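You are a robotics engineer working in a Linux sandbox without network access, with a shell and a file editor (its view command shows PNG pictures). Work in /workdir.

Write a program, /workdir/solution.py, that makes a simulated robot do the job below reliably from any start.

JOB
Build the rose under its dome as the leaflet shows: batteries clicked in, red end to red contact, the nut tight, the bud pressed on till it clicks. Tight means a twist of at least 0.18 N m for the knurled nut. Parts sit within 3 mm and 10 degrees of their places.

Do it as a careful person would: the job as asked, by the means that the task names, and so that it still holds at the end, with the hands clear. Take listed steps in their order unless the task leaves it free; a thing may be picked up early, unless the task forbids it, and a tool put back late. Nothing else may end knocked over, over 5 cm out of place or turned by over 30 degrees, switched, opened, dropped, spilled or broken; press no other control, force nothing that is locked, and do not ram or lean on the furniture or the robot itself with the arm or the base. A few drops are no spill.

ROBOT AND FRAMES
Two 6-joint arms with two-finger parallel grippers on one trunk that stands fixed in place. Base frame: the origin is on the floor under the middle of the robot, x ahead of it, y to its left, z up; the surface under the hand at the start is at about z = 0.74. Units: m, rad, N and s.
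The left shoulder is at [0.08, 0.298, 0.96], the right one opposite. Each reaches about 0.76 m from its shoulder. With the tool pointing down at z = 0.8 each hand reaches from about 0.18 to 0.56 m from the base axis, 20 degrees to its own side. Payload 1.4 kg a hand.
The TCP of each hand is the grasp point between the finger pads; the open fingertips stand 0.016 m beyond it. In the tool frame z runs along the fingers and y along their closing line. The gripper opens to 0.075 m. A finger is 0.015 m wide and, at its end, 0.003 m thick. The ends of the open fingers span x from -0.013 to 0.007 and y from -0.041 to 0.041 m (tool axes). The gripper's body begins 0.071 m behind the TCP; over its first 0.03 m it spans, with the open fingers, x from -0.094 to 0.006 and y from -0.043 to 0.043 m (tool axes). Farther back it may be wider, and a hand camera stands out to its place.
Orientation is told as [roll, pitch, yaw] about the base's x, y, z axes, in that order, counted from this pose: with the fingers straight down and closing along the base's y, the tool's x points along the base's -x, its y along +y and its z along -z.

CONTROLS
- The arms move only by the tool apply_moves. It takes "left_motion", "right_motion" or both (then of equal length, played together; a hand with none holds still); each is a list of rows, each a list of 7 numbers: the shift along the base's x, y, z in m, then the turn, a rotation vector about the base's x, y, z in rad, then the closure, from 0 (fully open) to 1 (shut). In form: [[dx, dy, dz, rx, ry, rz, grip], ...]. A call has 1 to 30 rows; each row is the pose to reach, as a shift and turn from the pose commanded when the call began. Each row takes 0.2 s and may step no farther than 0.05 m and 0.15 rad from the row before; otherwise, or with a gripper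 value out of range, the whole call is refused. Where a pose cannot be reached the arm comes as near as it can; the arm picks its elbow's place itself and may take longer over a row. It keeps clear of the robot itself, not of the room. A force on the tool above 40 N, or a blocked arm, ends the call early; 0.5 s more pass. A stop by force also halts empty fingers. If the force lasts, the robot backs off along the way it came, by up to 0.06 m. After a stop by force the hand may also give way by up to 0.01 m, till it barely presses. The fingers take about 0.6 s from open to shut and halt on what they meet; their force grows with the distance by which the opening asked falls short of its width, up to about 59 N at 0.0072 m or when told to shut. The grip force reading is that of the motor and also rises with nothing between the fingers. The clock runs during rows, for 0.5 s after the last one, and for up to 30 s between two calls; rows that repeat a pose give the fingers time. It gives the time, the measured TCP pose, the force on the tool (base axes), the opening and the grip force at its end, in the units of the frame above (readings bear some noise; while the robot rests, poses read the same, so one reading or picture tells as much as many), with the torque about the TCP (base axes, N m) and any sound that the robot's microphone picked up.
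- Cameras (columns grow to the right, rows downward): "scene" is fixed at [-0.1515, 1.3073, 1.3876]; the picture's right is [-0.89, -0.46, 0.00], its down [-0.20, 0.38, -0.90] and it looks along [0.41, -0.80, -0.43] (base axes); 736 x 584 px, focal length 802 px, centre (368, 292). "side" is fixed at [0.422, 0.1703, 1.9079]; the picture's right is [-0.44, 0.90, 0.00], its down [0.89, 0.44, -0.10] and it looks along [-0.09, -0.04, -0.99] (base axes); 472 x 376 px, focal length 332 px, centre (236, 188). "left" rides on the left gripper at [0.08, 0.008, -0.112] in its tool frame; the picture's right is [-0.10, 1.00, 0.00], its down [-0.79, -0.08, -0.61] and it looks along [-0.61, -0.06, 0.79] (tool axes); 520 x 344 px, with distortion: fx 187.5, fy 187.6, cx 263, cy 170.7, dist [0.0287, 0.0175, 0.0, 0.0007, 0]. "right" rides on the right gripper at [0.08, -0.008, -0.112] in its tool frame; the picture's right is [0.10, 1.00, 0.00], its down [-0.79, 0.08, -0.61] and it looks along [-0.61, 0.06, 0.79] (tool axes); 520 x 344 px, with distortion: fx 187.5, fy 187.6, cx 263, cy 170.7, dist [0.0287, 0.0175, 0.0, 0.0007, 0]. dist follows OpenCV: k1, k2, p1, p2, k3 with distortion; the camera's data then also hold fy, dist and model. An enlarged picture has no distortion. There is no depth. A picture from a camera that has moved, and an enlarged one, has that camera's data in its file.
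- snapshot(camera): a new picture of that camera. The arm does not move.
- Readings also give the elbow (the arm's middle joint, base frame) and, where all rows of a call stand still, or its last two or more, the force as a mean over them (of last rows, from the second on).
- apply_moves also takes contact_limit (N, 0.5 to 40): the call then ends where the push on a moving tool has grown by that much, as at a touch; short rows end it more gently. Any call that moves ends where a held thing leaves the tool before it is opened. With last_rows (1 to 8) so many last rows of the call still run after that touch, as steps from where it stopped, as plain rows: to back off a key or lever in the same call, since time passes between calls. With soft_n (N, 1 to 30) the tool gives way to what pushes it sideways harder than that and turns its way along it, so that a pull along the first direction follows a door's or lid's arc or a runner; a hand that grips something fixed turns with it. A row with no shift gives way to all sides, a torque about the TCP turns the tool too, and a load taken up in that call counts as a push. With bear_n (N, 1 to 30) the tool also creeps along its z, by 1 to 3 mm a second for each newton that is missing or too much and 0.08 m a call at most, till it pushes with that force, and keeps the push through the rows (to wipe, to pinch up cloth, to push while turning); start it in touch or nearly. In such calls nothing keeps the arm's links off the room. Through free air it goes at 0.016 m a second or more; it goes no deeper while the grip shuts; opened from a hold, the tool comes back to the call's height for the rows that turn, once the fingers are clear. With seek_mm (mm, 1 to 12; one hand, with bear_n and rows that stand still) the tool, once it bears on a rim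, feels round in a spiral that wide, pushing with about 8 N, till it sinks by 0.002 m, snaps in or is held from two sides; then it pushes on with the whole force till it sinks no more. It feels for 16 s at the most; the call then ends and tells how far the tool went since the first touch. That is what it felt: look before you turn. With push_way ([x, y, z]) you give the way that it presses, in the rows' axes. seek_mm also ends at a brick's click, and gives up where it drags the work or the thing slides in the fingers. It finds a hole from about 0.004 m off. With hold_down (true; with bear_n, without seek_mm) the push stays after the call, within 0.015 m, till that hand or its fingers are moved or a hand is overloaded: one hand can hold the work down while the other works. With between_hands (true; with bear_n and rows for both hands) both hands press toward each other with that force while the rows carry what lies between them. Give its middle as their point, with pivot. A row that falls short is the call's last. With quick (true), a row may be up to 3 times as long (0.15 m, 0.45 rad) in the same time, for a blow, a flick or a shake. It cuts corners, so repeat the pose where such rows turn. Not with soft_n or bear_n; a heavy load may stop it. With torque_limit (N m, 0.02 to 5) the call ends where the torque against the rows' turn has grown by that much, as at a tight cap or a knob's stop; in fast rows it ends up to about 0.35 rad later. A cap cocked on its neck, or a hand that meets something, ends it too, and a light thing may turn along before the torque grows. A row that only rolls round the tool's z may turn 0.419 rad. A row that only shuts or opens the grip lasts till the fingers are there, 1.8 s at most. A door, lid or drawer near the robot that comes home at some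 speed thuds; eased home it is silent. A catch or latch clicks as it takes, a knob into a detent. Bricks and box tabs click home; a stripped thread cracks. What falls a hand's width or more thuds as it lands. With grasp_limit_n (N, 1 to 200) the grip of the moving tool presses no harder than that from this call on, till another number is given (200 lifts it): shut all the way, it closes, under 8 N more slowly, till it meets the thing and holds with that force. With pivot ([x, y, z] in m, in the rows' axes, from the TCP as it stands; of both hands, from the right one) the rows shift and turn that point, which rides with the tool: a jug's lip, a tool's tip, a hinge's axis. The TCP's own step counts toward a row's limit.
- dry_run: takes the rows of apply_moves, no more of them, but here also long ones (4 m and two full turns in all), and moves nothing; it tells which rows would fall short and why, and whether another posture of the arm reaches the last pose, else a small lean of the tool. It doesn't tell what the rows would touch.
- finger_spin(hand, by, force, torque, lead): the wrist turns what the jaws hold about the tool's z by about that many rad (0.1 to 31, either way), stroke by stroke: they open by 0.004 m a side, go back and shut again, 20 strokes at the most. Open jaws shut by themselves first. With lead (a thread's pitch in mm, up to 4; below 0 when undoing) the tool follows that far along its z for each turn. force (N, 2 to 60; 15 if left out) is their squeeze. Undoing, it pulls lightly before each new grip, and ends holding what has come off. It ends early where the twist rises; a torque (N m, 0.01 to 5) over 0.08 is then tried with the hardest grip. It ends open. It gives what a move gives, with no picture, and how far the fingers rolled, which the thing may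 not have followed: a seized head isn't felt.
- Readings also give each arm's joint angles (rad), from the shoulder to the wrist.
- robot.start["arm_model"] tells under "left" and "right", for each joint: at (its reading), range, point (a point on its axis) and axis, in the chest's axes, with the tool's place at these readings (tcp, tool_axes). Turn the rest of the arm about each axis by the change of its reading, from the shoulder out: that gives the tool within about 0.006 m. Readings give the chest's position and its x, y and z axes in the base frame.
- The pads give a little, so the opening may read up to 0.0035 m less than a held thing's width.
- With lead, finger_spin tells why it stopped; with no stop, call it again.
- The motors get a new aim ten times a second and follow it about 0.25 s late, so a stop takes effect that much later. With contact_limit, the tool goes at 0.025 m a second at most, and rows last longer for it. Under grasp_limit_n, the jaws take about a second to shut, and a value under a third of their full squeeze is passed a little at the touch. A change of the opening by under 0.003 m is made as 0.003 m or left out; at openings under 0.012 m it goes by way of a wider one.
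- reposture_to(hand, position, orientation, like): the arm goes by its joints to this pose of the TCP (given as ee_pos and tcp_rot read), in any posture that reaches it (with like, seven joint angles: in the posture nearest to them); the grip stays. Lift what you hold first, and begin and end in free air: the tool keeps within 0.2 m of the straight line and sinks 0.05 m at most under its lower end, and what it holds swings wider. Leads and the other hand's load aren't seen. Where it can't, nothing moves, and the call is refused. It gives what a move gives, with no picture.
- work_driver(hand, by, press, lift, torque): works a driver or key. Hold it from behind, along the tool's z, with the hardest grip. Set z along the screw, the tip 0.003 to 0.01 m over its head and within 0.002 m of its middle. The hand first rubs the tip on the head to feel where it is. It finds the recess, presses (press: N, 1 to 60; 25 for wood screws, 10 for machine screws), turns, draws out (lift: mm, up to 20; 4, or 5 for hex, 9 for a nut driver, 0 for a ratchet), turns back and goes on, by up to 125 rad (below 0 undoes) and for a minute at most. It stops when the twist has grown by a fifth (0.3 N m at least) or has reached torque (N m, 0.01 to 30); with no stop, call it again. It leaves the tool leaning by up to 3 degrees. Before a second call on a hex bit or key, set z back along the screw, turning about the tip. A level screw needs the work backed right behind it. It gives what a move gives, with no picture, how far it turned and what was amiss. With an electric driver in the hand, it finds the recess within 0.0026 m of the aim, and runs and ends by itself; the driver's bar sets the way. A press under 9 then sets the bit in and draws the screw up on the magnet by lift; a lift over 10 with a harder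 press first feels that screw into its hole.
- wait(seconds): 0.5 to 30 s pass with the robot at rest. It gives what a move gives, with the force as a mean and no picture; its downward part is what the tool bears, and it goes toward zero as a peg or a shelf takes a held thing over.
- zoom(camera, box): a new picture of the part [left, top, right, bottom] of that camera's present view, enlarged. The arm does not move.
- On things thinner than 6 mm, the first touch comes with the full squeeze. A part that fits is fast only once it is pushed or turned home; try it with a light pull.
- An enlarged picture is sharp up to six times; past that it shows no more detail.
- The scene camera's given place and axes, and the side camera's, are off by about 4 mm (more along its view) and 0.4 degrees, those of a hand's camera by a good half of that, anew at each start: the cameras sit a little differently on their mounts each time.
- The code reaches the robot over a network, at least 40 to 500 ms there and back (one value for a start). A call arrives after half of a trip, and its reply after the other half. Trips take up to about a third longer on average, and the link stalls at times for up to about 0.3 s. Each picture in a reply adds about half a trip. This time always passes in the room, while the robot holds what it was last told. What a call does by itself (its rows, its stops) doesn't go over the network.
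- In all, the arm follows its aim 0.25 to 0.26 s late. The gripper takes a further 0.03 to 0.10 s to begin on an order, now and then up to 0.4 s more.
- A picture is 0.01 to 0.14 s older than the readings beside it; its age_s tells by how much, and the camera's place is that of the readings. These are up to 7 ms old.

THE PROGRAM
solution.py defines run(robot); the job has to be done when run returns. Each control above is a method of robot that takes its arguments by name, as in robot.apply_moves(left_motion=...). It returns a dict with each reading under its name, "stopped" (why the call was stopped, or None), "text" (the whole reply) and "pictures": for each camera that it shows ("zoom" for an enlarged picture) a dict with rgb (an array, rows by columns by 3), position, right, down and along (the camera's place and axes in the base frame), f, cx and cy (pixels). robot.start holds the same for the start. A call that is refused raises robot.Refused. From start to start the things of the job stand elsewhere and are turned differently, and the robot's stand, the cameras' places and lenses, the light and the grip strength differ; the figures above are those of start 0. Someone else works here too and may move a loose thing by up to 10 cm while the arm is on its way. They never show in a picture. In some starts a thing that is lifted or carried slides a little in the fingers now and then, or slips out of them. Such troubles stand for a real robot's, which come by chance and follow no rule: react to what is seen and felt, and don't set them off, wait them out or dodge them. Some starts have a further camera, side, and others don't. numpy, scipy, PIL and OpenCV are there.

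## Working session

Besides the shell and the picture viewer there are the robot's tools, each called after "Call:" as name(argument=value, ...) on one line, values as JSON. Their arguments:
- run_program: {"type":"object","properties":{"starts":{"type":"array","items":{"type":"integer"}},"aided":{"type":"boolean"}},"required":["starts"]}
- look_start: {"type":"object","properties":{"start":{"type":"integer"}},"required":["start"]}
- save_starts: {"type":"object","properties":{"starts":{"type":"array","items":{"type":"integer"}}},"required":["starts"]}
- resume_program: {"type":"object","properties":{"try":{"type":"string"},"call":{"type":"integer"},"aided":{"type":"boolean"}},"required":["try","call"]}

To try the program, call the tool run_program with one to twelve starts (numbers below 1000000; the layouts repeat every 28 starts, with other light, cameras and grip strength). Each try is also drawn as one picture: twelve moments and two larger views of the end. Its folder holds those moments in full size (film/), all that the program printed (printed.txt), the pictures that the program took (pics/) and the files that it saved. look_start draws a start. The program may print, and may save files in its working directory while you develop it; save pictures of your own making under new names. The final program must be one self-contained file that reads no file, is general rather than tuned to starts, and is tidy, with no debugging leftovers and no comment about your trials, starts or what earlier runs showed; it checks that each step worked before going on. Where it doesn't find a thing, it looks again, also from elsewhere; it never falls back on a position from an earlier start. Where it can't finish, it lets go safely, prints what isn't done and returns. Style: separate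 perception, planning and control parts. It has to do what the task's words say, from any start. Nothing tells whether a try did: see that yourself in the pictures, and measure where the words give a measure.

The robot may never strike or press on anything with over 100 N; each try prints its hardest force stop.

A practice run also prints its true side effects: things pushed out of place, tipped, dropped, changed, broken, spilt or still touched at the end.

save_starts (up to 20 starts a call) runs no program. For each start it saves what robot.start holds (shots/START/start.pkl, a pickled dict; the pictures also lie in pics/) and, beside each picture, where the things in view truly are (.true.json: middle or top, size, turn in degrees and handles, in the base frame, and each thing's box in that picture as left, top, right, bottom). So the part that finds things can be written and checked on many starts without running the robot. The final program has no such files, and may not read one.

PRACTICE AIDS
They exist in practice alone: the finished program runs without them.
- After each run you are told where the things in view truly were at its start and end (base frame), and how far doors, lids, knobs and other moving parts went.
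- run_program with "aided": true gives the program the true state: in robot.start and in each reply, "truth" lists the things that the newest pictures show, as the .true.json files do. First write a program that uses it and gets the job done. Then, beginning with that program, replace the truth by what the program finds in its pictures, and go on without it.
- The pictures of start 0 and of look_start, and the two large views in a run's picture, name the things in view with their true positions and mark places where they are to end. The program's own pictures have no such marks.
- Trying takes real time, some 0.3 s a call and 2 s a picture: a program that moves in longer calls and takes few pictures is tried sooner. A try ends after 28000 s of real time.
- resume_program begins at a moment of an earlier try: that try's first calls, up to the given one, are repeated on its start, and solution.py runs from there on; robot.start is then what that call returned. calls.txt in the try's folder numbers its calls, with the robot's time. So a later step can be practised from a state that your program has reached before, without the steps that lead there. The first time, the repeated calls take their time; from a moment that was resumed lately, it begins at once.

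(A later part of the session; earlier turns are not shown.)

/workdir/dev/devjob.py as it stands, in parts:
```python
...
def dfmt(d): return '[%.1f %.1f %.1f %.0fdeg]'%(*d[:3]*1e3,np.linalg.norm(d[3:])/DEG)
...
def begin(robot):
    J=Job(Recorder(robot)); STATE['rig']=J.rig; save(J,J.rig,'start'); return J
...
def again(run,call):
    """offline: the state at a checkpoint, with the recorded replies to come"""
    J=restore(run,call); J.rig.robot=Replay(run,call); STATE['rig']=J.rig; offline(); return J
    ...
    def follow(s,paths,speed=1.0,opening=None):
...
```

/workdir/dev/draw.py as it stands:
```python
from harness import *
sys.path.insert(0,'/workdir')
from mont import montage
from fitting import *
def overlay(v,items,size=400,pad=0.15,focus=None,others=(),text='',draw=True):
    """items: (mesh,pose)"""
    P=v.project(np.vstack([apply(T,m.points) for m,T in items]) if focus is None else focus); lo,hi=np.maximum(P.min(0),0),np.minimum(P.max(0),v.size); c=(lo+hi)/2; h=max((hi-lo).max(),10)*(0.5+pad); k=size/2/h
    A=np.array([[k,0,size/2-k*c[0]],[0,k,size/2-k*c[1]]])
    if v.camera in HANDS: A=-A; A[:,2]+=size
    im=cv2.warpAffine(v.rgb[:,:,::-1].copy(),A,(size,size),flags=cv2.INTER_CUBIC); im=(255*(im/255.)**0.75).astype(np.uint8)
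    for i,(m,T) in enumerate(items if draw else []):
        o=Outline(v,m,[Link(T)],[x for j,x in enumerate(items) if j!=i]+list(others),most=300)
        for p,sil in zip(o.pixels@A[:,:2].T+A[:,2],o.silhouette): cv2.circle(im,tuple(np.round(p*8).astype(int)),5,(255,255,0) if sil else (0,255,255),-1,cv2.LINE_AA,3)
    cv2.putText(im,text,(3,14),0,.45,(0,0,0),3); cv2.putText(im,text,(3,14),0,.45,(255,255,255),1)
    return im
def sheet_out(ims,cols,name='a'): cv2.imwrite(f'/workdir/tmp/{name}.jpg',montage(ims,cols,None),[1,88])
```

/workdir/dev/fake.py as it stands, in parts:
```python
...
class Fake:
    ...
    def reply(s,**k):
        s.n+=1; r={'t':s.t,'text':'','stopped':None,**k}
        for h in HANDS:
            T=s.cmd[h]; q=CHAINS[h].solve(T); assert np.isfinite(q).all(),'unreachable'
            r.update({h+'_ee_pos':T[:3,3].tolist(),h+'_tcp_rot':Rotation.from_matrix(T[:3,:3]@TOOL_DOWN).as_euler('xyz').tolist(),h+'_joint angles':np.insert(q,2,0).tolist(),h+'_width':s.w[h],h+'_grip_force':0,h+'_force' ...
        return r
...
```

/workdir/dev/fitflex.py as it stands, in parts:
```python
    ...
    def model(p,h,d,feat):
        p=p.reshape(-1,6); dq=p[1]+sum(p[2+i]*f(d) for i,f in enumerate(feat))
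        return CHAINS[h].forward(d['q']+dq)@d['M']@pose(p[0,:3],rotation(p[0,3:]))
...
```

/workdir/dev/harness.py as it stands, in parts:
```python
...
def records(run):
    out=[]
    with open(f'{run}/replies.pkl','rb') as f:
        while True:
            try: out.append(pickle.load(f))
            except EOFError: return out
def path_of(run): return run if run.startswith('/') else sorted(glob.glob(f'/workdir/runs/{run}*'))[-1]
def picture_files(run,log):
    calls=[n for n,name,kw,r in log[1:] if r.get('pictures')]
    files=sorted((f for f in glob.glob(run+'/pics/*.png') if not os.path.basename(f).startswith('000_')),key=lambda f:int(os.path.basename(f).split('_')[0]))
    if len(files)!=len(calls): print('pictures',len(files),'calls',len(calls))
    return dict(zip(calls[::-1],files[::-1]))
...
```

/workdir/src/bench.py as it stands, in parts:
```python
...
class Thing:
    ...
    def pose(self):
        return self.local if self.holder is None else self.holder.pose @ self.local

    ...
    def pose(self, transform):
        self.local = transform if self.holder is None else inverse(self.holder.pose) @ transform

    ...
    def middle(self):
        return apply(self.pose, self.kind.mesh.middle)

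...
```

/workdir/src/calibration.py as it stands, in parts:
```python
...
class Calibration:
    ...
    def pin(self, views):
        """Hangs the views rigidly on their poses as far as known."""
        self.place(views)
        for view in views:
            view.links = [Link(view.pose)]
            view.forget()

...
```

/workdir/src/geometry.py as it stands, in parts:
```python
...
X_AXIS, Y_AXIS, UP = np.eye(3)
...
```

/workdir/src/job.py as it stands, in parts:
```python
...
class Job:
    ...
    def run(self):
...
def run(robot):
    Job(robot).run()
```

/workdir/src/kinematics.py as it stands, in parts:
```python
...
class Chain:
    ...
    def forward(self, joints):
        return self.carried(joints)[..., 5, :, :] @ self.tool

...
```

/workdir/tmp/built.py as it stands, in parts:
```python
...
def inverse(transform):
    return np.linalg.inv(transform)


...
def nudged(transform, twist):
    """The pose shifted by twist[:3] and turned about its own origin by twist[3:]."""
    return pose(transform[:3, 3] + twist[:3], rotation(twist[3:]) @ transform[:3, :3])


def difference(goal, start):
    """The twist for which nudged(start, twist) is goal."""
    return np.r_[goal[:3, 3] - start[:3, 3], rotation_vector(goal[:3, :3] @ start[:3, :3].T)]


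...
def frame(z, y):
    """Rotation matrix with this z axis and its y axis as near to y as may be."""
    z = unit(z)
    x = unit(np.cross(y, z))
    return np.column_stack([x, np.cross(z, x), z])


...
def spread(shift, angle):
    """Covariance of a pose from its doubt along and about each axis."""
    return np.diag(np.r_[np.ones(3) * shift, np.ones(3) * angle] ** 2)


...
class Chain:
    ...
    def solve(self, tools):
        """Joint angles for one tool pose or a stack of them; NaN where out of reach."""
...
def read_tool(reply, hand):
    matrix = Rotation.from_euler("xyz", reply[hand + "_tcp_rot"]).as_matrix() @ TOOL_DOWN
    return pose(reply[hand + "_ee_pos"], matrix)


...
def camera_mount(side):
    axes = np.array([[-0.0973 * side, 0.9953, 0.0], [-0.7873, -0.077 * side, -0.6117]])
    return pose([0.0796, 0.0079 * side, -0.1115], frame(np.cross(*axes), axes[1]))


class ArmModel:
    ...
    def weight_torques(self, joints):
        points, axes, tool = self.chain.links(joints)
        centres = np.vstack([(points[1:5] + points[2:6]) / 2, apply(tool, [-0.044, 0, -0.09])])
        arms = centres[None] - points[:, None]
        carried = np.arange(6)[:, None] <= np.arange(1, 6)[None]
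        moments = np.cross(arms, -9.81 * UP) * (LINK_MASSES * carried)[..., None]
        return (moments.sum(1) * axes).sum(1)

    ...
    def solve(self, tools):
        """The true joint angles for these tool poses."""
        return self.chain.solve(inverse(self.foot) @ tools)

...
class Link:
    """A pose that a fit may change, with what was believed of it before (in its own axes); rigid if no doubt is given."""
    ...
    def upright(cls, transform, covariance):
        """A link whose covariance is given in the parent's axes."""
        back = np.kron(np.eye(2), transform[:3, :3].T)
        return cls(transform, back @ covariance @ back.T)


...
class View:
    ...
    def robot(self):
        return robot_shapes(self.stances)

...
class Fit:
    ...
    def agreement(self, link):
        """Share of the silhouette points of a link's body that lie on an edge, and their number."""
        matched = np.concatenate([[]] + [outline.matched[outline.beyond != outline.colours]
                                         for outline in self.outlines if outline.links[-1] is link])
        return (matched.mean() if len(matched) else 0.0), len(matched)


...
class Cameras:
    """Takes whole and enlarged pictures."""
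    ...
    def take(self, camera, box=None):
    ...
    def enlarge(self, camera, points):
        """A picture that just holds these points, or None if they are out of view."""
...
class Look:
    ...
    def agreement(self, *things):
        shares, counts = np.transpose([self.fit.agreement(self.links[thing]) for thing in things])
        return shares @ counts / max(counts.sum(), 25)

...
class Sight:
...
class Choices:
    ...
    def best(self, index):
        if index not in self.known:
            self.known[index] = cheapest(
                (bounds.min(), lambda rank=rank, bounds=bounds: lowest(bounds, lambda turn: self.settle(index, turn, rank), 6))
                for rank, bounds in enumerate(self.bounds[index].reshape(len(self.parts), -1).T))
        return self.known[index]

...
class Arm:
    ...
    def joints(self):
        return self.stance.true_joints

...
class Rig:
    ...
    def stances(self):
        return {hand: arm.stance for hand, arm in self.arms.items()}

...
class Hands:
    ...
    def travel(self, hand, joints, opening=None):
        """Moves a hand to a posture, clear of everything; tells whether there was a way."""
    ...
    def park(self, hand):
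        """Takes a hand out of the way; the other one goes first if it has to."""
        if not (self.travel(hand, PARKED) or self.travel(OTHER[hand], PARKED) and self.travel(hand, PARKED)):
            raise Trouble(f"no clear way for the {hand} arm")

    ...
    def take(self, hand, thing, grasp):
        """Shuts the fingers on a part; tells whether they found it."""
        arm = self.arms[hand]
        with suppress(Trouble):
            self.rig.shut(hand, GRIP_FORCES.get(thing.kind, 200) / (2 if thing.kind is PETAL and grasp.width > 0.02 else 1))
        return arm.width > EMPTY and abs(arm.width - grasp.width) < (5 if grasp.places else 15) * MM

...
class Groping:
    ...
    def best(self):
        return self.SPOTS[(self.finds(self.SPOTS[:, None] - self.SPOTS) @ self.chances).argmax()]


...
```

```bash
cd /workdir/dev; export OMP_NUM_THREADS=1; sed -n '/def place/,/def level/p' ../src/calibration.py; cat > t2.py <<'E'
from devjob import *
L=records(path_of('036_start45'))
for n,name,kw,r in L:
    if 577<=n<=613 and name in('apply_moves','reposture_to') and 'left_motion' in kw: print(n,np.array(r['left_joint angles']).round(3),np.array(r['left_tcp_rot']).round(3),r['left_force'],r['left_torque'])
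    if 577<=n<=613 and r.get('pictures'): print(n,kw.get('camera'),[round(p['age_s'],2) for p in r['pictures'].values() if 'age_s' in p],end='; ')
J=again('036_start45',575)
ex=Sight.examine
def f(s,views,doubts,reaches=WIDE,guesses=None):
    l=ex(s,views,doubts,reaches,guesses); print(s.rig.robot.n,[dfmt(difference(k.pose,st.tool)) for st,k in l.tools.items() if st.model.hand=='left'],'%.2f'%l.agreement(*doubts), [st.lag.round(3) for st in l.tools if st.model.hand=='left']); return l
Sight.examine=f
try: J.run()
except End as e: print(e)
E
timeout 500 python3 t2.py 2>&1 | head -50 | cut -c1-220
```

```text
    def place(self, views):
        """Hangs the views on their true poses as far as known; gives the tool link for each stance."""
        stances = {stance for view in views for stance in view.stances.values()}
        tools, stands = {stance: self.tool_link(stance) for stance in stances}, {}
        for view in views:
            if view.camera in HANDS:
                view.links = [tools[view.stances[view.camera]], Link(self.arms[view.camera].camera_in_tool)]
            else:
                stand = Link(nudged(view.given, self.fixed.get(view.camera, np.zeros(6))), spread(0.7 * MM, 7e-4))
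                view.links = [stands.setdefault(view.camera, stand)]
        return tools

    def pin(self, views):
        """Hangs the views rigidly on their poses as far as known."""
        self.place(views)
        for view in views:
            view.links = [Link(view.pose)]
            view.forget()

    def level(self, bench):
577 [ 0.18   1.131  0.     0.787  1.068  1.682 -1.415] [ 0.171  0.085 -1.58 ] [-5.1, 0.1, 0.2] [-0.03, -0.02, 0.0]
578 left [0.01]; 579 scene [0.08]; 580 [ 0.175  1.302  0.     0.581  1.159  1.684 -1.422] [ 0.115  0.096 -1.587] [5.0, -1.8, 5.8] [-0.12, 0.33, 0.07]
581 [ 0.175  1.281  0.     0.581  1.175  1.684 -1.422] [ 0.12   0.096 -1.585] [5.3, -1.6, -0.7] [0.0, 0.05, 0.02]
582 [ 0.182  1.129  0.     0.78   1.079  1.682 -1.412] [ 0.169  0.086 -1.578] [5.9, -0.9, -0.6] [0.03, 0.0, -0.02]
583 scene [0.1]; 584 [ 0.18   1.264  0.     0.518  1.236  1.695 -1.422] [ 0.141  0.103 -1.586] [-8.3, 1.4, 1.7] [0.01, -0.03, 0.02]
585 left [0.03]; 586 scene [0.06]; 587 scene [0.09]; 588 [ 0.209  0.593  0.     1.133  1.3    1.696 -1.389] [ 0.138  0.101 -1.585] [5.6, -0.8, 2.7] [0.0, 0.08, -0.01]
589 [-0.394 -0.557  0.     1.606  1.229  1.581 -0.007] [ 0.019 -0.864  0.384] [1.2, -1.7, 1.2] [-0.02, 0.04, -0.06]
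592 [0.068 0.25  0.    1.581 0.806 1.712 1.147] [-0.422 -0.316  1.183] [-2.3, 0.1, 0.8] [0.01, 0.01, -0.05]
593 left [0.03]; 594 [-0.461  0.604  0.     1.063  1.29   0.913 -1.388] [ 0.089 -0.675 -1.021] [-2.3, -1.7, -0.6] [0.05, 0.04, -0.01]
595 left [0.03]; 596 [-0.819  0.068  0.     1.915  0.86   0.716 -0.379] [-0.731 -0.571  0.527] [1.8, 1.3, 0.8] [0.06, 0.05, 0.02]
597 left [0.04]; 598 [-0.393 -0.557  0.     1.606  1.225  1.585 -0.005] [ 0.02  -0.868  0.386] [-0.5, 0.1, -3.5] [0.04, -0.06, 0.0]
600 right [0.04]; 602 right [0.04]; 604 right [0.02]; 606 scene [0.05]; 607 side [0.04]; 608 [-0.023  0.906  0.     1.229  0.641  1.236 -0.892] [ 0.098 -0.483 -0.955] [-3.7, 0.0, 0.2] [0.04, 0.06, 0.06]
609 left [0.04]; 610 scene [0.04]; 611 [ 0.192  1.21   0.     0.639  1.176  1.702 -1.408] [ 0.138  0.11  -1.585] [-4.7, 1.4, 0.6] [-0.01, 0.0, 0.04]
612 left [0.02]; 613 scene [0.06]; 579 ['[-0.8 0.4 -0.4 1deg]'] 0.77 [array([-0.002,  0.016, -0.009,  0.007,  0.012, -0.001])]
left petal: something is in the way of the left hand
586 ['[-0.5 0.6 -0.9 0deg]'] 0.33 [array([ 0.001,  0.012,  0.008,  0.   ,  0.004, -0.003])]
586 ['[-1.0 0.6 -1.1 0deg]'] 0.30 [array([ 0.001,  0.012,  0.008,  0.   ,  0.004, -0.003])]
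586 ['[-1.0 0.2 -0.9 0deg]'] 0.26 [array([ 0.001,  0.012,  0.008,  0.   ,  0.004, -0.003])]
586 ['[-0.6 0.5 -1.2 0deg]'] 0.28 [array([ 0.001,  0.012,  0.008,  0.   ,  0.004, -0.003])]
586 ['[-0.9 0.7 -1.1 0deg]'] 0.23 [array([ 0.001,  0.012,  0.008,  0.   ,  0.004, -0.003])]
586 ['[-1.0 0.6 -1.1 0deg]'] 0.30 [array([ 0.001,  0.012,  0.008,  0.   ,  0.004, -0.003])]
left petal: the petal is not where it was
610 ['[-0.6 0.6 0.6 0deg]'] 0.74 [array([ 0.006,  0.018, -0.013, -0.002, -0.008, -0.006])]
613 ['[-2.2 1.6 -0.5 1deg]'] 0.72 [array([ 0.005,  0.004,  0.014, -0.007,  0.008, -0.008])]
619 ['[-1.2 1.9 -0.8 1deg]'] 0.54 [array([ 0.001, -0.003, -0.017,  0.009, -0.004,  0.006])]
619 ['[-1.2 1.8 -1.0 1deg]'] 0.32 [array([ 0.001, -0.003, -0.017,  0.009, -0.004,  0.006])]
619 ['[-1.2 1.8 -0.8 1deg]'] 0.30 [array([ 0.001, -0.003, -0.017,  0.009, -0.004,  0.006])]
619 ['[-1.2 1.6 -0.6 1deg]'] 0.88 [array([ 0.001, -0.003, -0.017,  0.009, -0.004,  0.006])]
624 ['[0.3 1.5 0.3 1deg]'] 0.87 [array([ 0.005,  0.007,  0.006, -0.   ,  0.008,  0.008])]
630 ['[0.4 2.2 0.3 0deg]'] 0.87 [array([ 0.004, -0.014, -0.012,  0.014,  0.009,  0.014])]
636 ['[0.0 0.0 0.0 0deg]'] 0.81 [array([ 0.001, -0.   , -0.004,  0.005,  0.001,  0.007])]
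647 ['[0.0 0.0 0.0 0deg]'] 0.79 [array([ 0.001, -0.   , -0.004,  0.005,  0.001,  0.007])]
front petal: no hand can pick up the petal
front petal: no hand can pick up the petal
front petal: no hand can pick up the petal
front petal: no hand can pick up the petal
front petal: no hand can pick up the petal
front petal: no hand can pick up the petal
front petal: no hand can pick up the petal
Not done: front petal, large ring, small ring, bud, dome
```

```bash
cd /workdir/dev; export OMP_NUM_THREADS=1; cat > t2.py <<'E'
from devjob import *
L=records(path_of('036_start45'))
for n,name,kw,r in L:
    if n==584: print(np.array(kw['left_motion']).round(4)); print(r['text'][:300])
    if 582<=n<=588: print(n,name,r.get('t'),r.get('left_joint angles'),r.get('left_ee_pos'),r.get('left_force'),[np.round(p['position'],4) for p in (r.get('pictures') or {}).values()])
E
timeout 500 python3 t2.py 2>&1 | head -50 | cut -c1-260
```

```text
582 apply_moves 807.8 [0.182, 1.129, 0.0, 0.78, 1.079, 1.682, -1.412] [0.6008, 0.2635, 0.8152] [5.9, -0.9, -0.6] []
583 snapshot None None None None [array([-0.1401, -1.2666,  1.1293])]
[[-0.0062  0.002   0.0051  0.0215  0.0468 -0.0067  0.2267]
 [-0.0097  0.0026  0.0146  0.0349  0.0787 -0.0136  0.2267]
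 [-0.0018  0.0037 -0.0048  0.0331  0.07   -0.0101  0.2267]
 [ 0.0006  0.0044 -0.0139  0.0331  0.07   -0.0086  0.2267]
 [ 0.0014  0.0047 -0.0169  0.0331  0.07   -0.0081  0.2267]]
t: 811.1
left_ee_pos: [0.6089, 0.2649, 0.8146]
left_tcp_rot: [0.141, 0.103, -1.586]
left_force: [-8.3, 1.4, 1.7]
left_torque: [0.01, -0.03, 0.02]
left_width: 0.058
left_grip_force: 0.1
left_joint angles: [0.18, 1.264, 0.0, 0.518, 1.236, 1.695, -1.422]
left_elbow: [0.327, 0.251, 1.0399]
right_ee_pos:
584 apply_moves 811.1 [0.18, 1.264, 0.0, 0.518, 1.236, 1.695, -1.422] [0.6089, 0.2649, 0.8146] [-8.3, 1.4, 1.7] []
585 zoom None None None None [array([0.6004, 0.3311, 0.9314])]
586 zoom None None None None [array([-0.1401, -1.2666,  1.1293])]
587 snapshot None None None None [array([-0.1401, -1.2666,  1.1293])]
588 apply_moves 814.7 [0.209, 0.593, 0.0, 1.133, 1.3, 1.696, -1.389] [0.5016, 0.2712, 0.9674] [5.6, -0.8, 2.7] []
```

```bash
cd /workdir/dev; export OMP_NUM_THREADS=1; cat > t2.py <<'E'
from devjob import *
L=records(path_of('036_start45')); last=None
for n,name,kw,r in L:
    if 'left_ee_pos' in r: last=r
    if 570<=n<=613 and kw.get('camera')=='left':
        p=list(r['pictures'].values())[0]; print(n,(np.array(p['position'])-read_tool(last,'left')[:3,3])@read_tool(last,'left')[:3,:3])
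F=picture_files(path_of('036_start45'),L)
sheet_out([cv2.resize(cv2.imread(F[n]),(600,440)) for n in (579,586,583,587)],2)
E
timeout 500 python3 t2.py 2>&1 | head -50 | cut -c1-260
```

```text
575 [ 0.079   0.007  -0.1109]
578 [ 0.0783  0.0065 -0.1116]
585 [ 0.0777  0.006  -0.1096]
593 [ 0.0806  0.0085 -0.112 ]
595 [ 0.0801  0.0068 -0.1114]
597 [ 0.0811  0.0076 -0.112 ]
609 [ 0.0798  0.0065 -0.1109]
612 [ 0.0785  0.0071 -0.1116]
```

View /workdir/tmp/a.jpg

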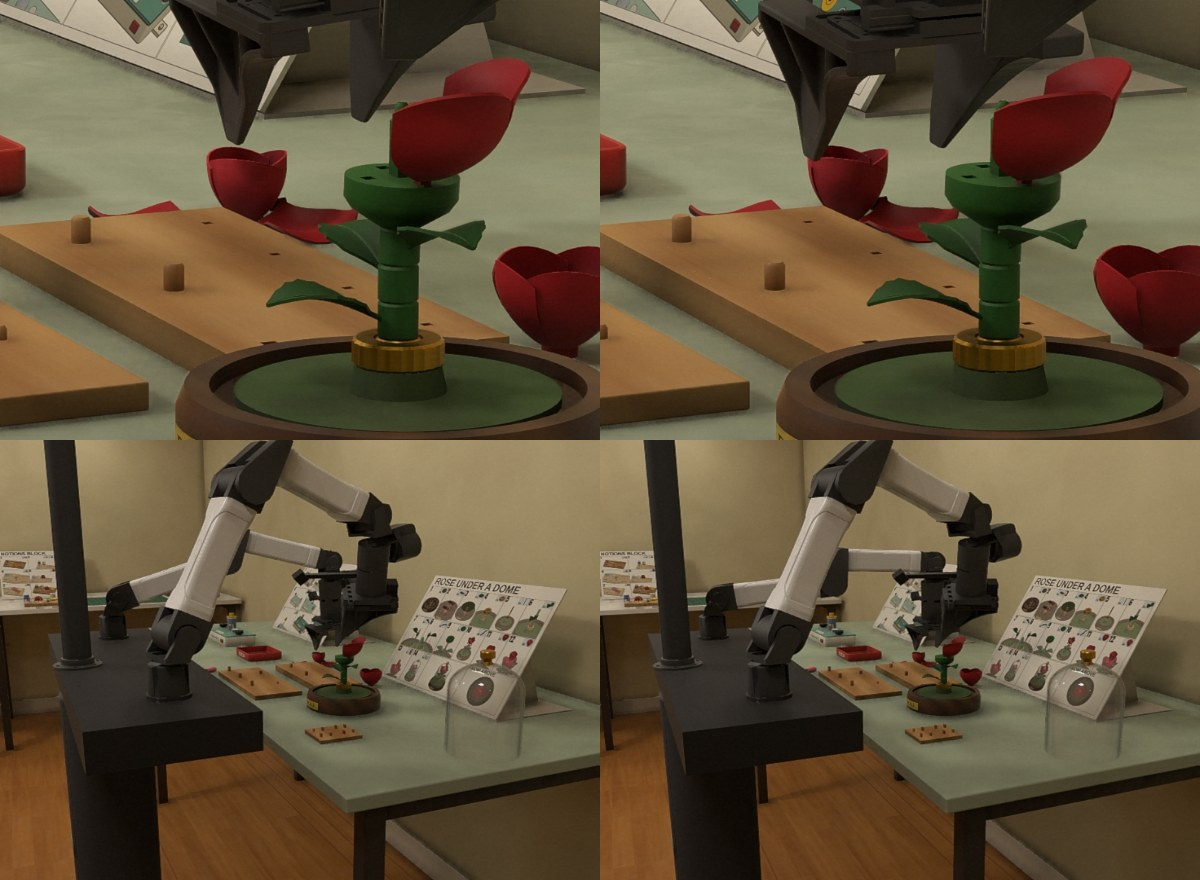

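```bash
cd /workdir/dev; export OMP_NUM_THREADS=1; cat > t2.py <<'E'
from devjob import *
for run in sorted(glob.glob('/workdir/runs/03[456]_*')):
    L=records(run); last=None; D={h:[] for h in HANDS}
    for n,name,kw,r in L:
        if 'left_ee_pos' in r: last=r; m=n
        h=kw.get('camera')
        if h in HANDS and name=='snapshot' or name=='zoom' and h in HANDS and 'pictures' in r:
            p=list(r['pictures'].values())[0]; T=inverse(read_tool(last,h))@pose(p['position'],frame(p['along'],p['down']))
            D[h].append((n,m,T))
    out=[]
    for h in HANDS:
        if not D[h]: continue
        d=np.array([difference(T,camera_mount(CHAINS[h].side)) for n,m,T in D[h]])
        big=np.flatnonzero(np.linalg.norm(d[:,:3],axis=1)>.0026)
        out.append(f'{h} n={len(d)} rms {np.sqrt((d[:,:3]**2).sum(1).mean())*1e3:.1f} '+' '.join(f'{D[h][i][0]}:{dfmt(d[i])}' for i in big[:4]))
    print(run[-11:],*out)
L=records(path_of('036_start45'))
for n,name,kw,r in L:
    if n==585: print(r.keys(), r['text'][:600],{k:v for k,v in r['pictures']['zoom'].items()})
E
timeout 500 python3 t2.py 2>&1 | head -50 | cut -c1-360
```

```text
034_start41 left n=71 rms 0.8  right n=121 rms 0.5 
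034_start44 left n=83 rms 1.3  right n=126 rms 0.5 
034_start59 left n=47 rms 0.7  right n=86 rms 0.6 
034_start61 left n=41 rms 0.9  right n=162 rms 0.6 
034_start63 left n=134 rms 1.0  right n=91 rms 0.4 
034_start64 left n=91 rms 1.1  right n=117 rms 0.5 
035_start38 left n=110 rms 1.0 57:[-0.2 -1.8 2.7 1deg] right n=127 rms 0.5 
035_start39 left n=105 rms 1.2  right n=138 rms 0.6 
035_start40 left n=68 rms 1.1  right n=131 rms 0.5 
035_start42 left n=87 rms 1.0  right n=128 rms 0.6 551:[-1.0 1.7 -2.3 1deg]
035_start87 left n=95 rms 1.0  right n=137 rms 0.5 
035_start89 left n=105 rms 1.0  right n=131 rms 0.6 
036_start43 left n=84 rms 1.4 55:[0.4 1.3 -2.9 1deg] 56:[0.3 1.4 -2.9 1deg] 57:[0.3 1.4 -3.0 1deg] right n=126 rms 0.5 
036_start45 left n=76 rms 1.5 585:[-1.9 -1.9 1.9 0deg] right n=109 rms 1.0 16:[-2.1 -0.4 2.3 0deg] 17:[-2.1 -0.4 2.3 0deg] 18:[-2.2 -0.4 2.3 0deg] 23:[-0.1 -3.1 1.0 1deg]
036_start46 left n=97 rms 0.9  right n=124 rms 0.5 
036_start47 left n=415 rms 0.8  right n=415 rms 0.9 58:[-1.0 -1.5 -2.8 1deg] 59:[-1.0 -1.5 -2.9 1deg] 60:[-1.0 -1.5 -2.9 1deg] 769:[-0.9 -1.5 -2.5 1deg]
036_start48 left n=118 rms 1.3  right n=95 rms 0.6 
036_start49 left n=64 rms 1.4  right n=120 rms 0.5 
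dict_keys(['stopped', 'text', '4.14 times; it has an f, cx and cy of its own', 'pictures']) 4.14 times; it has an f, cx and cy of its own {'position': array([0.6004, 0.3311, 0.9314]), 'right': array([ 0.9841, -0.1293,  0.1217]), 'down': array([-0.1738, -0.8419,  0.5108]), 'along': array([ 0.0364, -0.5238, -0.851 ]), 'f': 776.3, 'cx': 277.6, 'cy': 383.0, 'age
```

```bash
cd /workdir/dev; export OMP_NUM_THREADS=1; sed -n '/def tool_link/,/def place/p' ../src/calibration.py; cat > t2.py <<'E'
from devjob import *
J=again('036_start45',575); shapes0=[t.shape for t in J.bench.things if np.linalg.norm(t.middle[:2]-(.56,.28))<.15 and t.holder is None]
V=[]; tk=Cameras.take
def f(s,*a,**k):
    v=tk(s,*a,**k); V.append((s.rig.robot.n,v)); return v
Cameras.take=f
try: J.run()
except End as e: print(e)
ims=[]
for n,v in V:
    if n in (578,585,593,595,597,600,602,604,606,607,609,612):
        J.sight.cameras.calibration.pin([v]); ims.append(overlay(v,shapes0,400,0.05,focus=box(np.array([.58,.29,.75]),.06),text=f'{n} {v.camera}'))
sheet_out(ims,4)
E
timeout 500 python3 t2.py 2>&1 | head -5 | cut -c1-260
```

```text
    def tool_link(self, stance):
        slopes = stance.model.chain.jacobian(stance.true_joints)
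        return Link.upright(stance.tool, (slopes * JOINT_SCATTER ** 2) @ slopes.T + spread(1.2 * MM, 3e-3))

    def place(self, views):
left petal: something is in the way of the left hand
left petal: the petal is not where it was
front petal: no hand can pick up the petal
front petal: no hand can pick up the petal
front petal: no hand can pick up the petal
```

View /workdir/tmp/a.jpg

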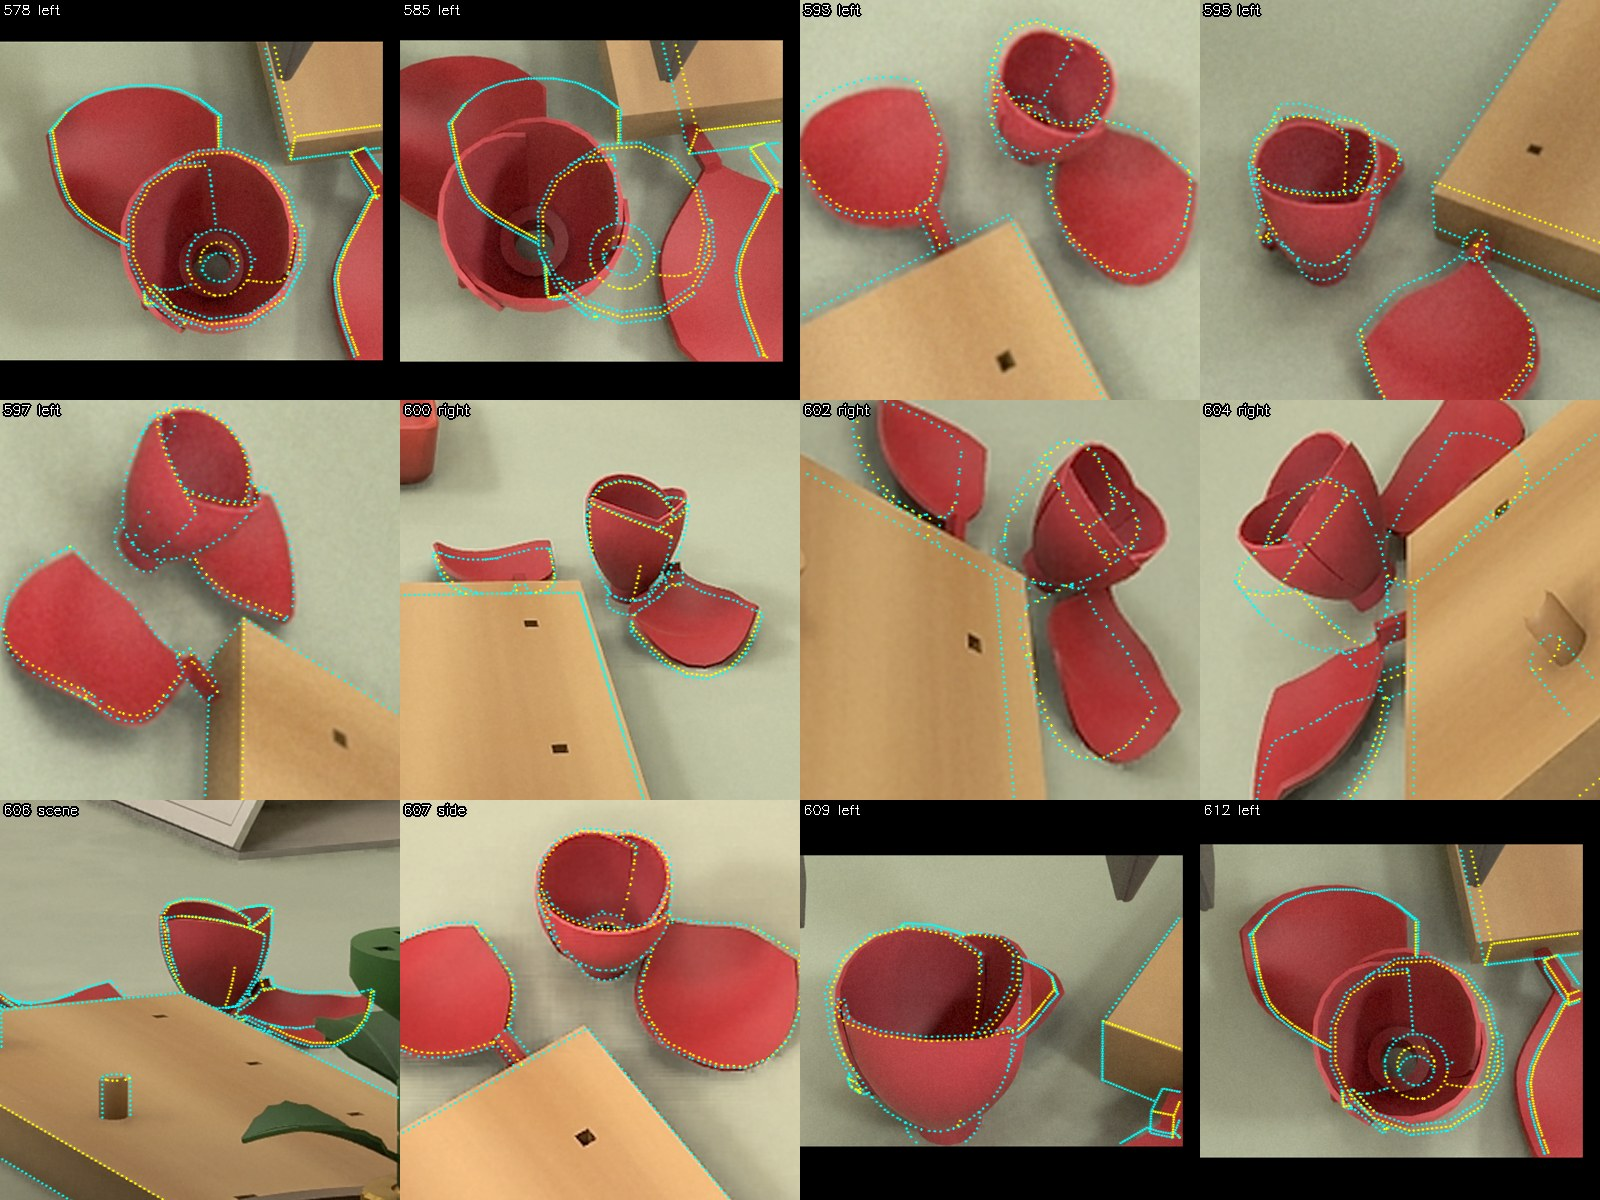

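```bash
cd /workdir/dev; export OMP_NUM_THREADS=1; cat > t2.py <<'E'
from devjob import *
J=again('036_start45',575); near=[t for t in J.bench.things if np.linalg.norm(t.middle[:2]-(.56,.28))<.15 and t.holder is None]; P={t:t.pose for t in near}
V=[]; tk=Cameras.take
def f(s,*a,**k):
    v=tk(s,*a,**k); V.append((s.rig.robot.n,v,{h:a.command_known for h,a in s.rig.arms.items()})); return v
Cameras.take=f
try: J.run()
except End as e: print(e)
for h in HANDS: print(h,(J.models[h].values.reshape(6,6)*1e3).round(1).tolist())
for n,v,kn in V:
    if n in (578,585,593,595,597,600,602,604,609,612):
        st=v.stances[v.camera]; m=st.model; best=None
        for k in range(14):
            d=np.random.default_rng(k).normal(size=6)*[.004,.004,.004,.03,.03,.01]*(k>0)
            tool=Link.upright(nudged(st.tool,d),spread(15*MM,.06)); v.links=[tool,Link(m.camera_in_tool)]; ls=[Link(P[t]) for t in near]
            F=Fit([(v,t.kind.mesh,[l]) for t,l in zip(near,ls)],lambda v:[]).solve([12*MM,8*MM,5*MM,2.5*MM,1.5*MM]); a=np.mean(np.concatenate([o.matched for o in F.outlines]))
            if best is None or a>best[0]: best=a,difference(tool.pose,st.tool)
        print(n,v.camera,kn[v.camera],'%.2f'%best[0],(best[1]*1e3).round(0),'q',st.joints.round(2),'tq',m.weight_torques(st.joints).round(2)[1:],'lag',(st.lag*1e3).round(0))
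E
timeout 500 python3 t2.py 2>&1 | tail -12 | cut -c1-330
```

```text
left [[-2.3, -2.5, 0.7, -3.1, -2.6, 2.8], [-8.4, 9.5, -16.2, 66.9, -17.0, 3.0], [0.0, 0.9, 1.4, 4.0, 4.7, -0.0], [0.0, 0.0, -0.0, 2.3, 0.9, -0.0], [-329.1, -87.2, -70.5, -42.3, -42.0, -105.0], [16.3, 4.7, -3.3, -2.5, -14.9, 0.0]]
right [[-1.1, -2.2, 0.3, -5.2, -0.4, 2.8], [3.7, 32.2, -21.2, -90.8, 11.2, -2.2], [0.0, -0.4, 1.4, 6.7, 4.4, -0.0], [0.0, -0.0, -0.0, 0.5, -3.1, -0.0], [-611.0, -54.6, 28.1, -15.2, 221.8, -420.1], [-22.2, 3.3, 3.1, -3.6, -21.4, 0.0]]
578 left True 0.68 [ -1.   0.  -1. -25. -11.  19.] q [ 0.18  1.13  0.79  1.07  1.68 -1.42] tq [13.01  5.31  0.24 -0.07 -0.  ] lag [-2. 16. -9.  7. 12. -1.]
585 left True 0.67 [-17.   3. -14. -15.  37.  13.] q [ 0.18  1.26  0.52  1.24  1.69 -1.42] tq [13.4   5.29  0.19 -0.07 -0.  ] lag [ 1. 12.  8.  0.  4. -3.]
593 left True 0.66 [-3. -1. -0. 15. -9.  2.] q [0.07 0.25 1.58 0.81 1.71 1.15] tq [ 7.95  5.85  0.75 -0.07  0.  ] lag [  4.  12. -10.  -3.   5.   7.]
595 left True 0.59 [ 3.  4.  6. -4.  7. -9.] q [-0.46  0.6   1.06  1.29  0.91 -1.39] tq [10.14  5.31  0.26  0.36  0.  ] lag [-3.  8. -2.  1. -9. -5.]
597 left True 0.67 [-3. -1.  4.  8.  1.  5.] q [-0.82  0.07  1.91  0.86  0.72 -0.38] tq [6.   5.42 0.4  0.43 0.  ] lag [ -3. -12.  11.  -8. -13.   4.]
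600 right True 0.67 [-2. -5. -3.  3. -3. -2.] q [ 0.23  0.48  1.48  0.58  0.72 -0.72] tq [ 9.72  5.82  0.78  0.37 -0.  ] lag [ 4. 12. -1. -7. -8. -5.]
602 right True 0.70 [-2. -1. -6.  6.  4.  9.] q [ 1.03  0.32  1.74  0.27  1.86 -0.63] tq [ 8.75  6.06  1.12 -0.11  0.  ] lag [  6. -11.   2.  -4.   8.   5.]
604 right True 0.68 [-2. -5. -3.  7. 13. 21.] q [1.32 0.   2.18 0.16 2.29 1.44] tq [ 5.8   5.75  1.01 -0.27  0.  ] lag [  4. -11.   7.  -3.   7.   5.]
609 left True 0.69 [ 0.  2.  1. -1. -9. -1.] q [-0.02  0.91  1.23  0.64  1.24 -0.89] tq [12.08  5.38  0.55  0.18  0.  ] lag [  6.  18. -13.  -2.  -8.  -6.]
612 left True 0.68 [ -3.   3.  -1. -27. -13.  23.] q [ 0.19  1.21  0.64  1.18  1.7  -1.41] tq [13.23  5.28  0.18 -0.08  0.  ] lag [ 5.  4. 14. -7.  8. -8.]
```

```bash
cd /workdir; grep -n "JOINT_LOW\|FOREARM_BEND" src/kinematics.py | head; grep -h -B1 -A2 "elbow 0\.[2-5]" runs/03[1-6]*/notes.txt | cut -c1-110 | head -70; sed -n 1,175p src/calibration.py
```

```text
12:FOREARM_BEND = np.arctan2(0.06, 0.245)
15:JOINT_LOW = np.array([-2.583, -1.536, 0.035, -1.536, 0.035, -2.059])
75:        elbow = elbow + FOREARM_BEND
82:        room = np.minimum(joints - JOINT_LOW, JOINT_HIGH - joints)
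83:        room[..., 2] = np.minimum(room[..., 2], joints[..., 2] - FOREARM_BEND - 0.2)
[1046] before pick bud 0.48 d[-2.5 1.2 -0.2 4deg] le/sc
[1047] at grasp [-0.7 2.8 1.6] elbow 0.51
[1049] at grasp [-0.7 0.6 -0.5] elbow 0.47
[1050] shut 0.0 42.8
[1052] TROUBLE the fingers missed the bud
--
[595] before pick petal 0.89 d[0.8 0.7 0.4 1deg] ri/sc
[596] at grasp [ 1.7 -1. -0.6] elbow 0.58
[597] shut 0.0 0.4
[599] TROUBLE the fingers missed the petal
--
[545] before pick petal 0.90 d[-1.0 0.1 -1.7 1deg] ri
[546] at grasp [2.1 0.3 1.5] elbow 0.53
[548] at grasp [ 0.8 1.5 -0.5] elbow 0.58
[549] shut 43.8 16.4
[551] hold petal 0.91 d[0.2 -0.5 -1.2 0deg] ri
--
[599] before pick petal 0.81 d[0.7 -0.0 -1.7 0deg] le/sc
[601] at grasp [-0.2 1.8 0.1] elbow 0.58
[602] shut 0.0 4.1
[604] TROUBLE the fingers missed the petal
--
[579] before pick petal 0.77 d[0.3 1.5 -0.9 3deg] le/sc
[580] at grasp [-2.3 -2.5 12.8] elbow 0.57
[582] TROUBLE something is in the way of the left hand
[583] PLAN left petal left 6.8 7.4 w 44.0 None
--
[613] before pick petal 0.72 d[2.8 1.0 -0.5 1deg] le/sc
[615] at grasp [-1.9 0.3 -0.4] elbow 0.59
[616] shut 43.9 18.7
[619] hold petal 0.88 d[-1.5 1.7 -1.5 4deg] le/sc
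import itertools
import cv2
import numpy as np
from scipy.linalg import block_diag
from geometry import *
from kinematics import *
from armmodel import *
from views import *
from fitting import *
from robotshape import *

# ----------------------------------------------------------------------------
# Calibration: the arms' errors and the fixed cameras' places, from pictures of the bench.
# ----------------------------------------------------------------------------


def triangulate(origins, rays):
    """The point nearest to these rays, and how widely they cross."""
    across = np.eye(3) - rays[:, :, None] * rays[:, None, :]
    total = across.sum(0)
    point = np.linalg.solve(total + 1e-9 * np.eye(3), (across @ origins[:, :, None]).sum(0)[:, 0])
    return point, np.linalg.eigvalsh(total)[0] / len(rays)


class Calibration:
    """Bundle adjustment over picture features, with the cameras tied to the arm models."""

    def __init__(self):
        self.arms = {hand: ArmModel(hand) for hand in HANDS}
        self.fixed = {}
        self.views, self.features, self.links = [], [], []
        self.points = np.zeros((0, 3))

    def tool_link(self, stance):
        slopes = stance.model.chain.jacobian(stance.true_joints)
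        return Link.upright(stance.tool, (slopes * JOINT_SCATTER ** 2) @ slopes.T + spread(1.2 * MM, 3e-3))

    def place(self, views):
        """Hangs the views on their true poses as far as known; gives the tool link for each stance."""
        stances = {stance for view in views for stance in view.stances.values()}
        tools, stands = {stance: self.tool_link(stance) for stance in stances}, {}
        for view in views:
            if view.camera in HANDS:
                view.links = [tools[view.stances[view.camera]], Link(self.arms[view.camera].camera_in_tool)]
            else:
                stand = Link(nudged(view.given, self.fixed.get(view.camera, np.zeros(6))), spread(0.7 * MM, 7e-4))
                view.links = [stands.setdefault(view.camera, stand)]
        return tools

    def pin(self, views):
        """Hangs the views rigidly on their poses as far as known."""
        self.place(views)
        for view in views:
            view.links = [Link(view.pose)]
            view.forget()

    def level(self, bench):
        """Moves the arms and cameras as one, so that what was found at this pose lies at the origin."""
        back = inverse(bench)
        for arm in self.arms.values():
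            foot = pose(arm.chain.foot)
            arm.values[arm.FOOT] = difference(back @ arm.foot @ foot, foot)
        for view in {view.camera: view for view in self.views if view.camera not in HANDS}.values():
            self.fixed[view.camera] = difference(back @ nudged(view.given, self.fixed[view.camera]), view.given)
        self.points = apply(back, self.points)

    def seat_camera(self, hand, views):
        """Finds the hand's camera against its own fingers."""
        arm = self.arms[hand]
        seat = Link(arm.mount, arm.doubt[arm.SEAT, arm.SEAT].copy())
        for view in views:
            view.links = [seat]
        fingers = [Link(np.eye(4))]
        fit = Fit([(view, fingers_shape(view.stances[hand].width), fingers) for view in views],
                  lambda view: [(PALM, np.eye(4))]).solve([6 * MM, 4 * MM, 2 * MM, 1.2 * MM])
        if fit.agreement(fingers[0])[0] > 0.4:
            arm.values[arm.SEAT] = arm.expected[arm.SEAT] = difference(inverse(arm.mount) @ seat.pose, np.eye(4))
            arm.doubt[arm.SEAT, arm.SEAT] = 2 * seat.posterior + spread(0.2 * MM, 1e-3)

    def add(self, view):
        margin = int(view.focal * (0.025 if view.camera in HANDS else 0.015))
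        mask = np.uint8(~view.covered(robot_shapes(view.stances), margin))
        sift = cv2.SIFT_create(nfeatures=900, contrastThreshold=0.02, enable_precise_upscale=True)
        keys, words = sift.detectAndCompute(cv2.cvtColor(view.rgb, cv2.COLOR_RGB2GRAY), mask)
        if len(keys) < 15:
            return
        pixels, sizes = np.array([key.pt for key in keys]), np.array([key.size for key in keys])
        self.views.append(view)
        self.features.append((pixels, sizes, np.sqrt(words / words.sum(1, keepdims=True))))
        last = len(self.views) - 1
        for other in range(last):
            if view.camera in HANDS or view.camera != self.views[other].camera:
                self.links += [((other, i), (last, j)) for i, j in self._match(other, last)]

    def _match(self, a, b):
        (pixels_a, _, words_a), (pixels_b, _, words_b) = self.features[a], self.features[b]
        likeness = words_a @ words_b.T
        rows = np.arange(len(likeness))
        best, mutual = likeness.argmax(1), likeness.argmax(0)
        first = likeness[rows, best]
        likeness[rows, best] = 0
        sure = (1 - first < 0.64 * (1 - likeness.max(1))) & (mutual[best] == rows)
        view_a, view_b = self.views[a], self.views[b]
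        line = unit(view_b.pose[:3, 3] - view_a.pose[:3, 3])
        skewness = (np.cross(view_a.rays(pixels_a), line) * view_b.rays(pixels_b[best])).sum(1)
        rows = rows[sure & (abs(skewness) < 0.2)]
        if len(rows) < 12:
            return []
        slack = 1.2 * np.sqrt(max(view_a.focal, view_b.focal) / min(view_a.focal, view_b.focal))
        _, kept = cv2.findFundamentalMat(pixels_a[rows], pixels_b[best[rows]], cv2.FM_RANSAC, slack, 0.99, 300)
        if kept is None or kept.sum() < 12:
            return []
        return [(i, best[i]) for i in rows[kept.ravel() > 0]]

    def _tracks(self):
        parent = {}

        def root(key):
            while parent.setdefault(key, key) != key:
                parent[key] = key = parent[parent[key]]
            return key

        for a, b in self.links:
            parent[root(a)] = root(b)
        groups = {}
        for key in list(parent):
            groups.setdefault(root(key), []).append(key)
        return [group for group in groups.values() if 3 <= len(group) == len({index for index, _ in group})]

    def _sightings(self):
        """Points, and for each sighting: view, point, pixel and weight."""
        points, rows = [], []
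        for track in self._tracks():
            origins = np.array([self.views[v].pose[:3, 3] for v, _ in track])
            rays = np.array([self.views[v].rays(self.features[v][0][i]) for v, i in track])
            point, crossing = triangulate(origins, rays)
            if crossing > 0.004 and ((point - origins) * rays).sum(1).min() > 0.05:
                rows += [(v, len(points), *self.features[v][0][i], 1 / max(1, self.features[v][1][i] / 4))
                         for v, i in track]
                points.append(point)
        rows = np.array(rows).reshape(-1, 5)
        return np.array(points), rows[:, 0].astype(int), rows[:, 1].astype(int), rows[:, 2:4], rows[:, 4]

    def _cameras(self, values, blocks):
        """Puts the views where these values say; gives their poses' slopes by the values."""
        slopes = np.zeros((len(self.views), 6, len(values)))
        for hand in HANDS:
            self.arms[hand].values = values[blocks[hand]].copy()
        for index, view in enumerate(self.views):
            if view.camera in HANDS:
                scatter = values[blocks[index]]
                stance = view.stances[view.camera]
                placed, by_values, by_joints = self.arms[view.camera].camera(stance.joints + scatter, stance.lag)
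                slopes[index, :, blocks[view.camera]], slopes[index, :, blocks[index]] = by_values, by_joints
            else:
                self.fixed[view.camera] = values[blocks[view.camera]].copy()
                placed = nudged(view.given, self.fixed[view.camera])
                slopes[index, :, blocks[view.camera]] = np.eye(6)
            view.links = [Link(placed)]
        return slopes.reshape(-1, len(values))

    def adjust(self, scales):
        """Solves with an ever narrower robust loss; gives the number of good sightings for each hand."""
        points, seen_in, seen_point, pixels, trust = self._sightings()
        if len(points) < 30:
            return dict.fromkeys(HANDS, 0)
        unknowns = {hand: (arm.values, arm.expected, arm.doubt) for hand, arm in self.arms.items()}
        for index, view in enumerate(self.views):
            if view.camera in HANDS:
                unknowns[index] = (np.zeros(6), np.zeros(6), np.diag(JOINT_SCATTER ** 2))
            else:
                unknowns[view.camera] = (self.fixed.get(view.camera, np.zeros(6)), np.zeros(6), spread(4 * MM, 0.35 * DEG))
        values, usual, doubts = zip(*unknowns.values())
        values, usual, belief = np.concatenate(values), np.concatenate(usual), inverse(block_diag(*doubts))
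        ends = itertools.accumulate(len(entry[0]) for entry in unknowns.values())
```

```bash
cd /workdir; grep -n "JOINT_HIGH =" src/kinematics.py; cat > solution.py <<'E'
import sys; sys.path.insert(0,'/workdir/dev')
from devjob import *
def run(robot):
    J=begin(robot); H=J.hands; rig=J.rig; arm=rig.arms['left']; cams=J.sight.cameras; out=[]
    for q6 in (-1.42,0.0):
        seq=[1.0,.85,.75,.68,.62,.56,.5,.44,.38,.3,.44,.56,.68,.85,.52,.85,.52]
        for i,e in enumerate(seq):
            q=np.array([.18,1.0,e,0,1.68,q6])
            for _ in range(30):
                q[3]=2.98-q[1]-q[2]; q[1]+=(arm.model.forward(q)[2,3]-.85)/.5
            if i==0 : H.travel('left',q)
            else: rig.follow({'left':[q]},1.0 if i>13 else .5)
            v=cams.take('left'); s=cams.enlarge('scene',box(arm.pose[:3,3]+.04*UP,.09))
            out.append((q,v,s,rig.reply.get('left_force')))
    H.park('left')
    pickle.dump(out,open('exp.pkl','wb'))
E
```

```text
16:JOINT_HIGH = np.array([3.019, 2.059, 3.054, 1.536, 3.107, 2.059])
```

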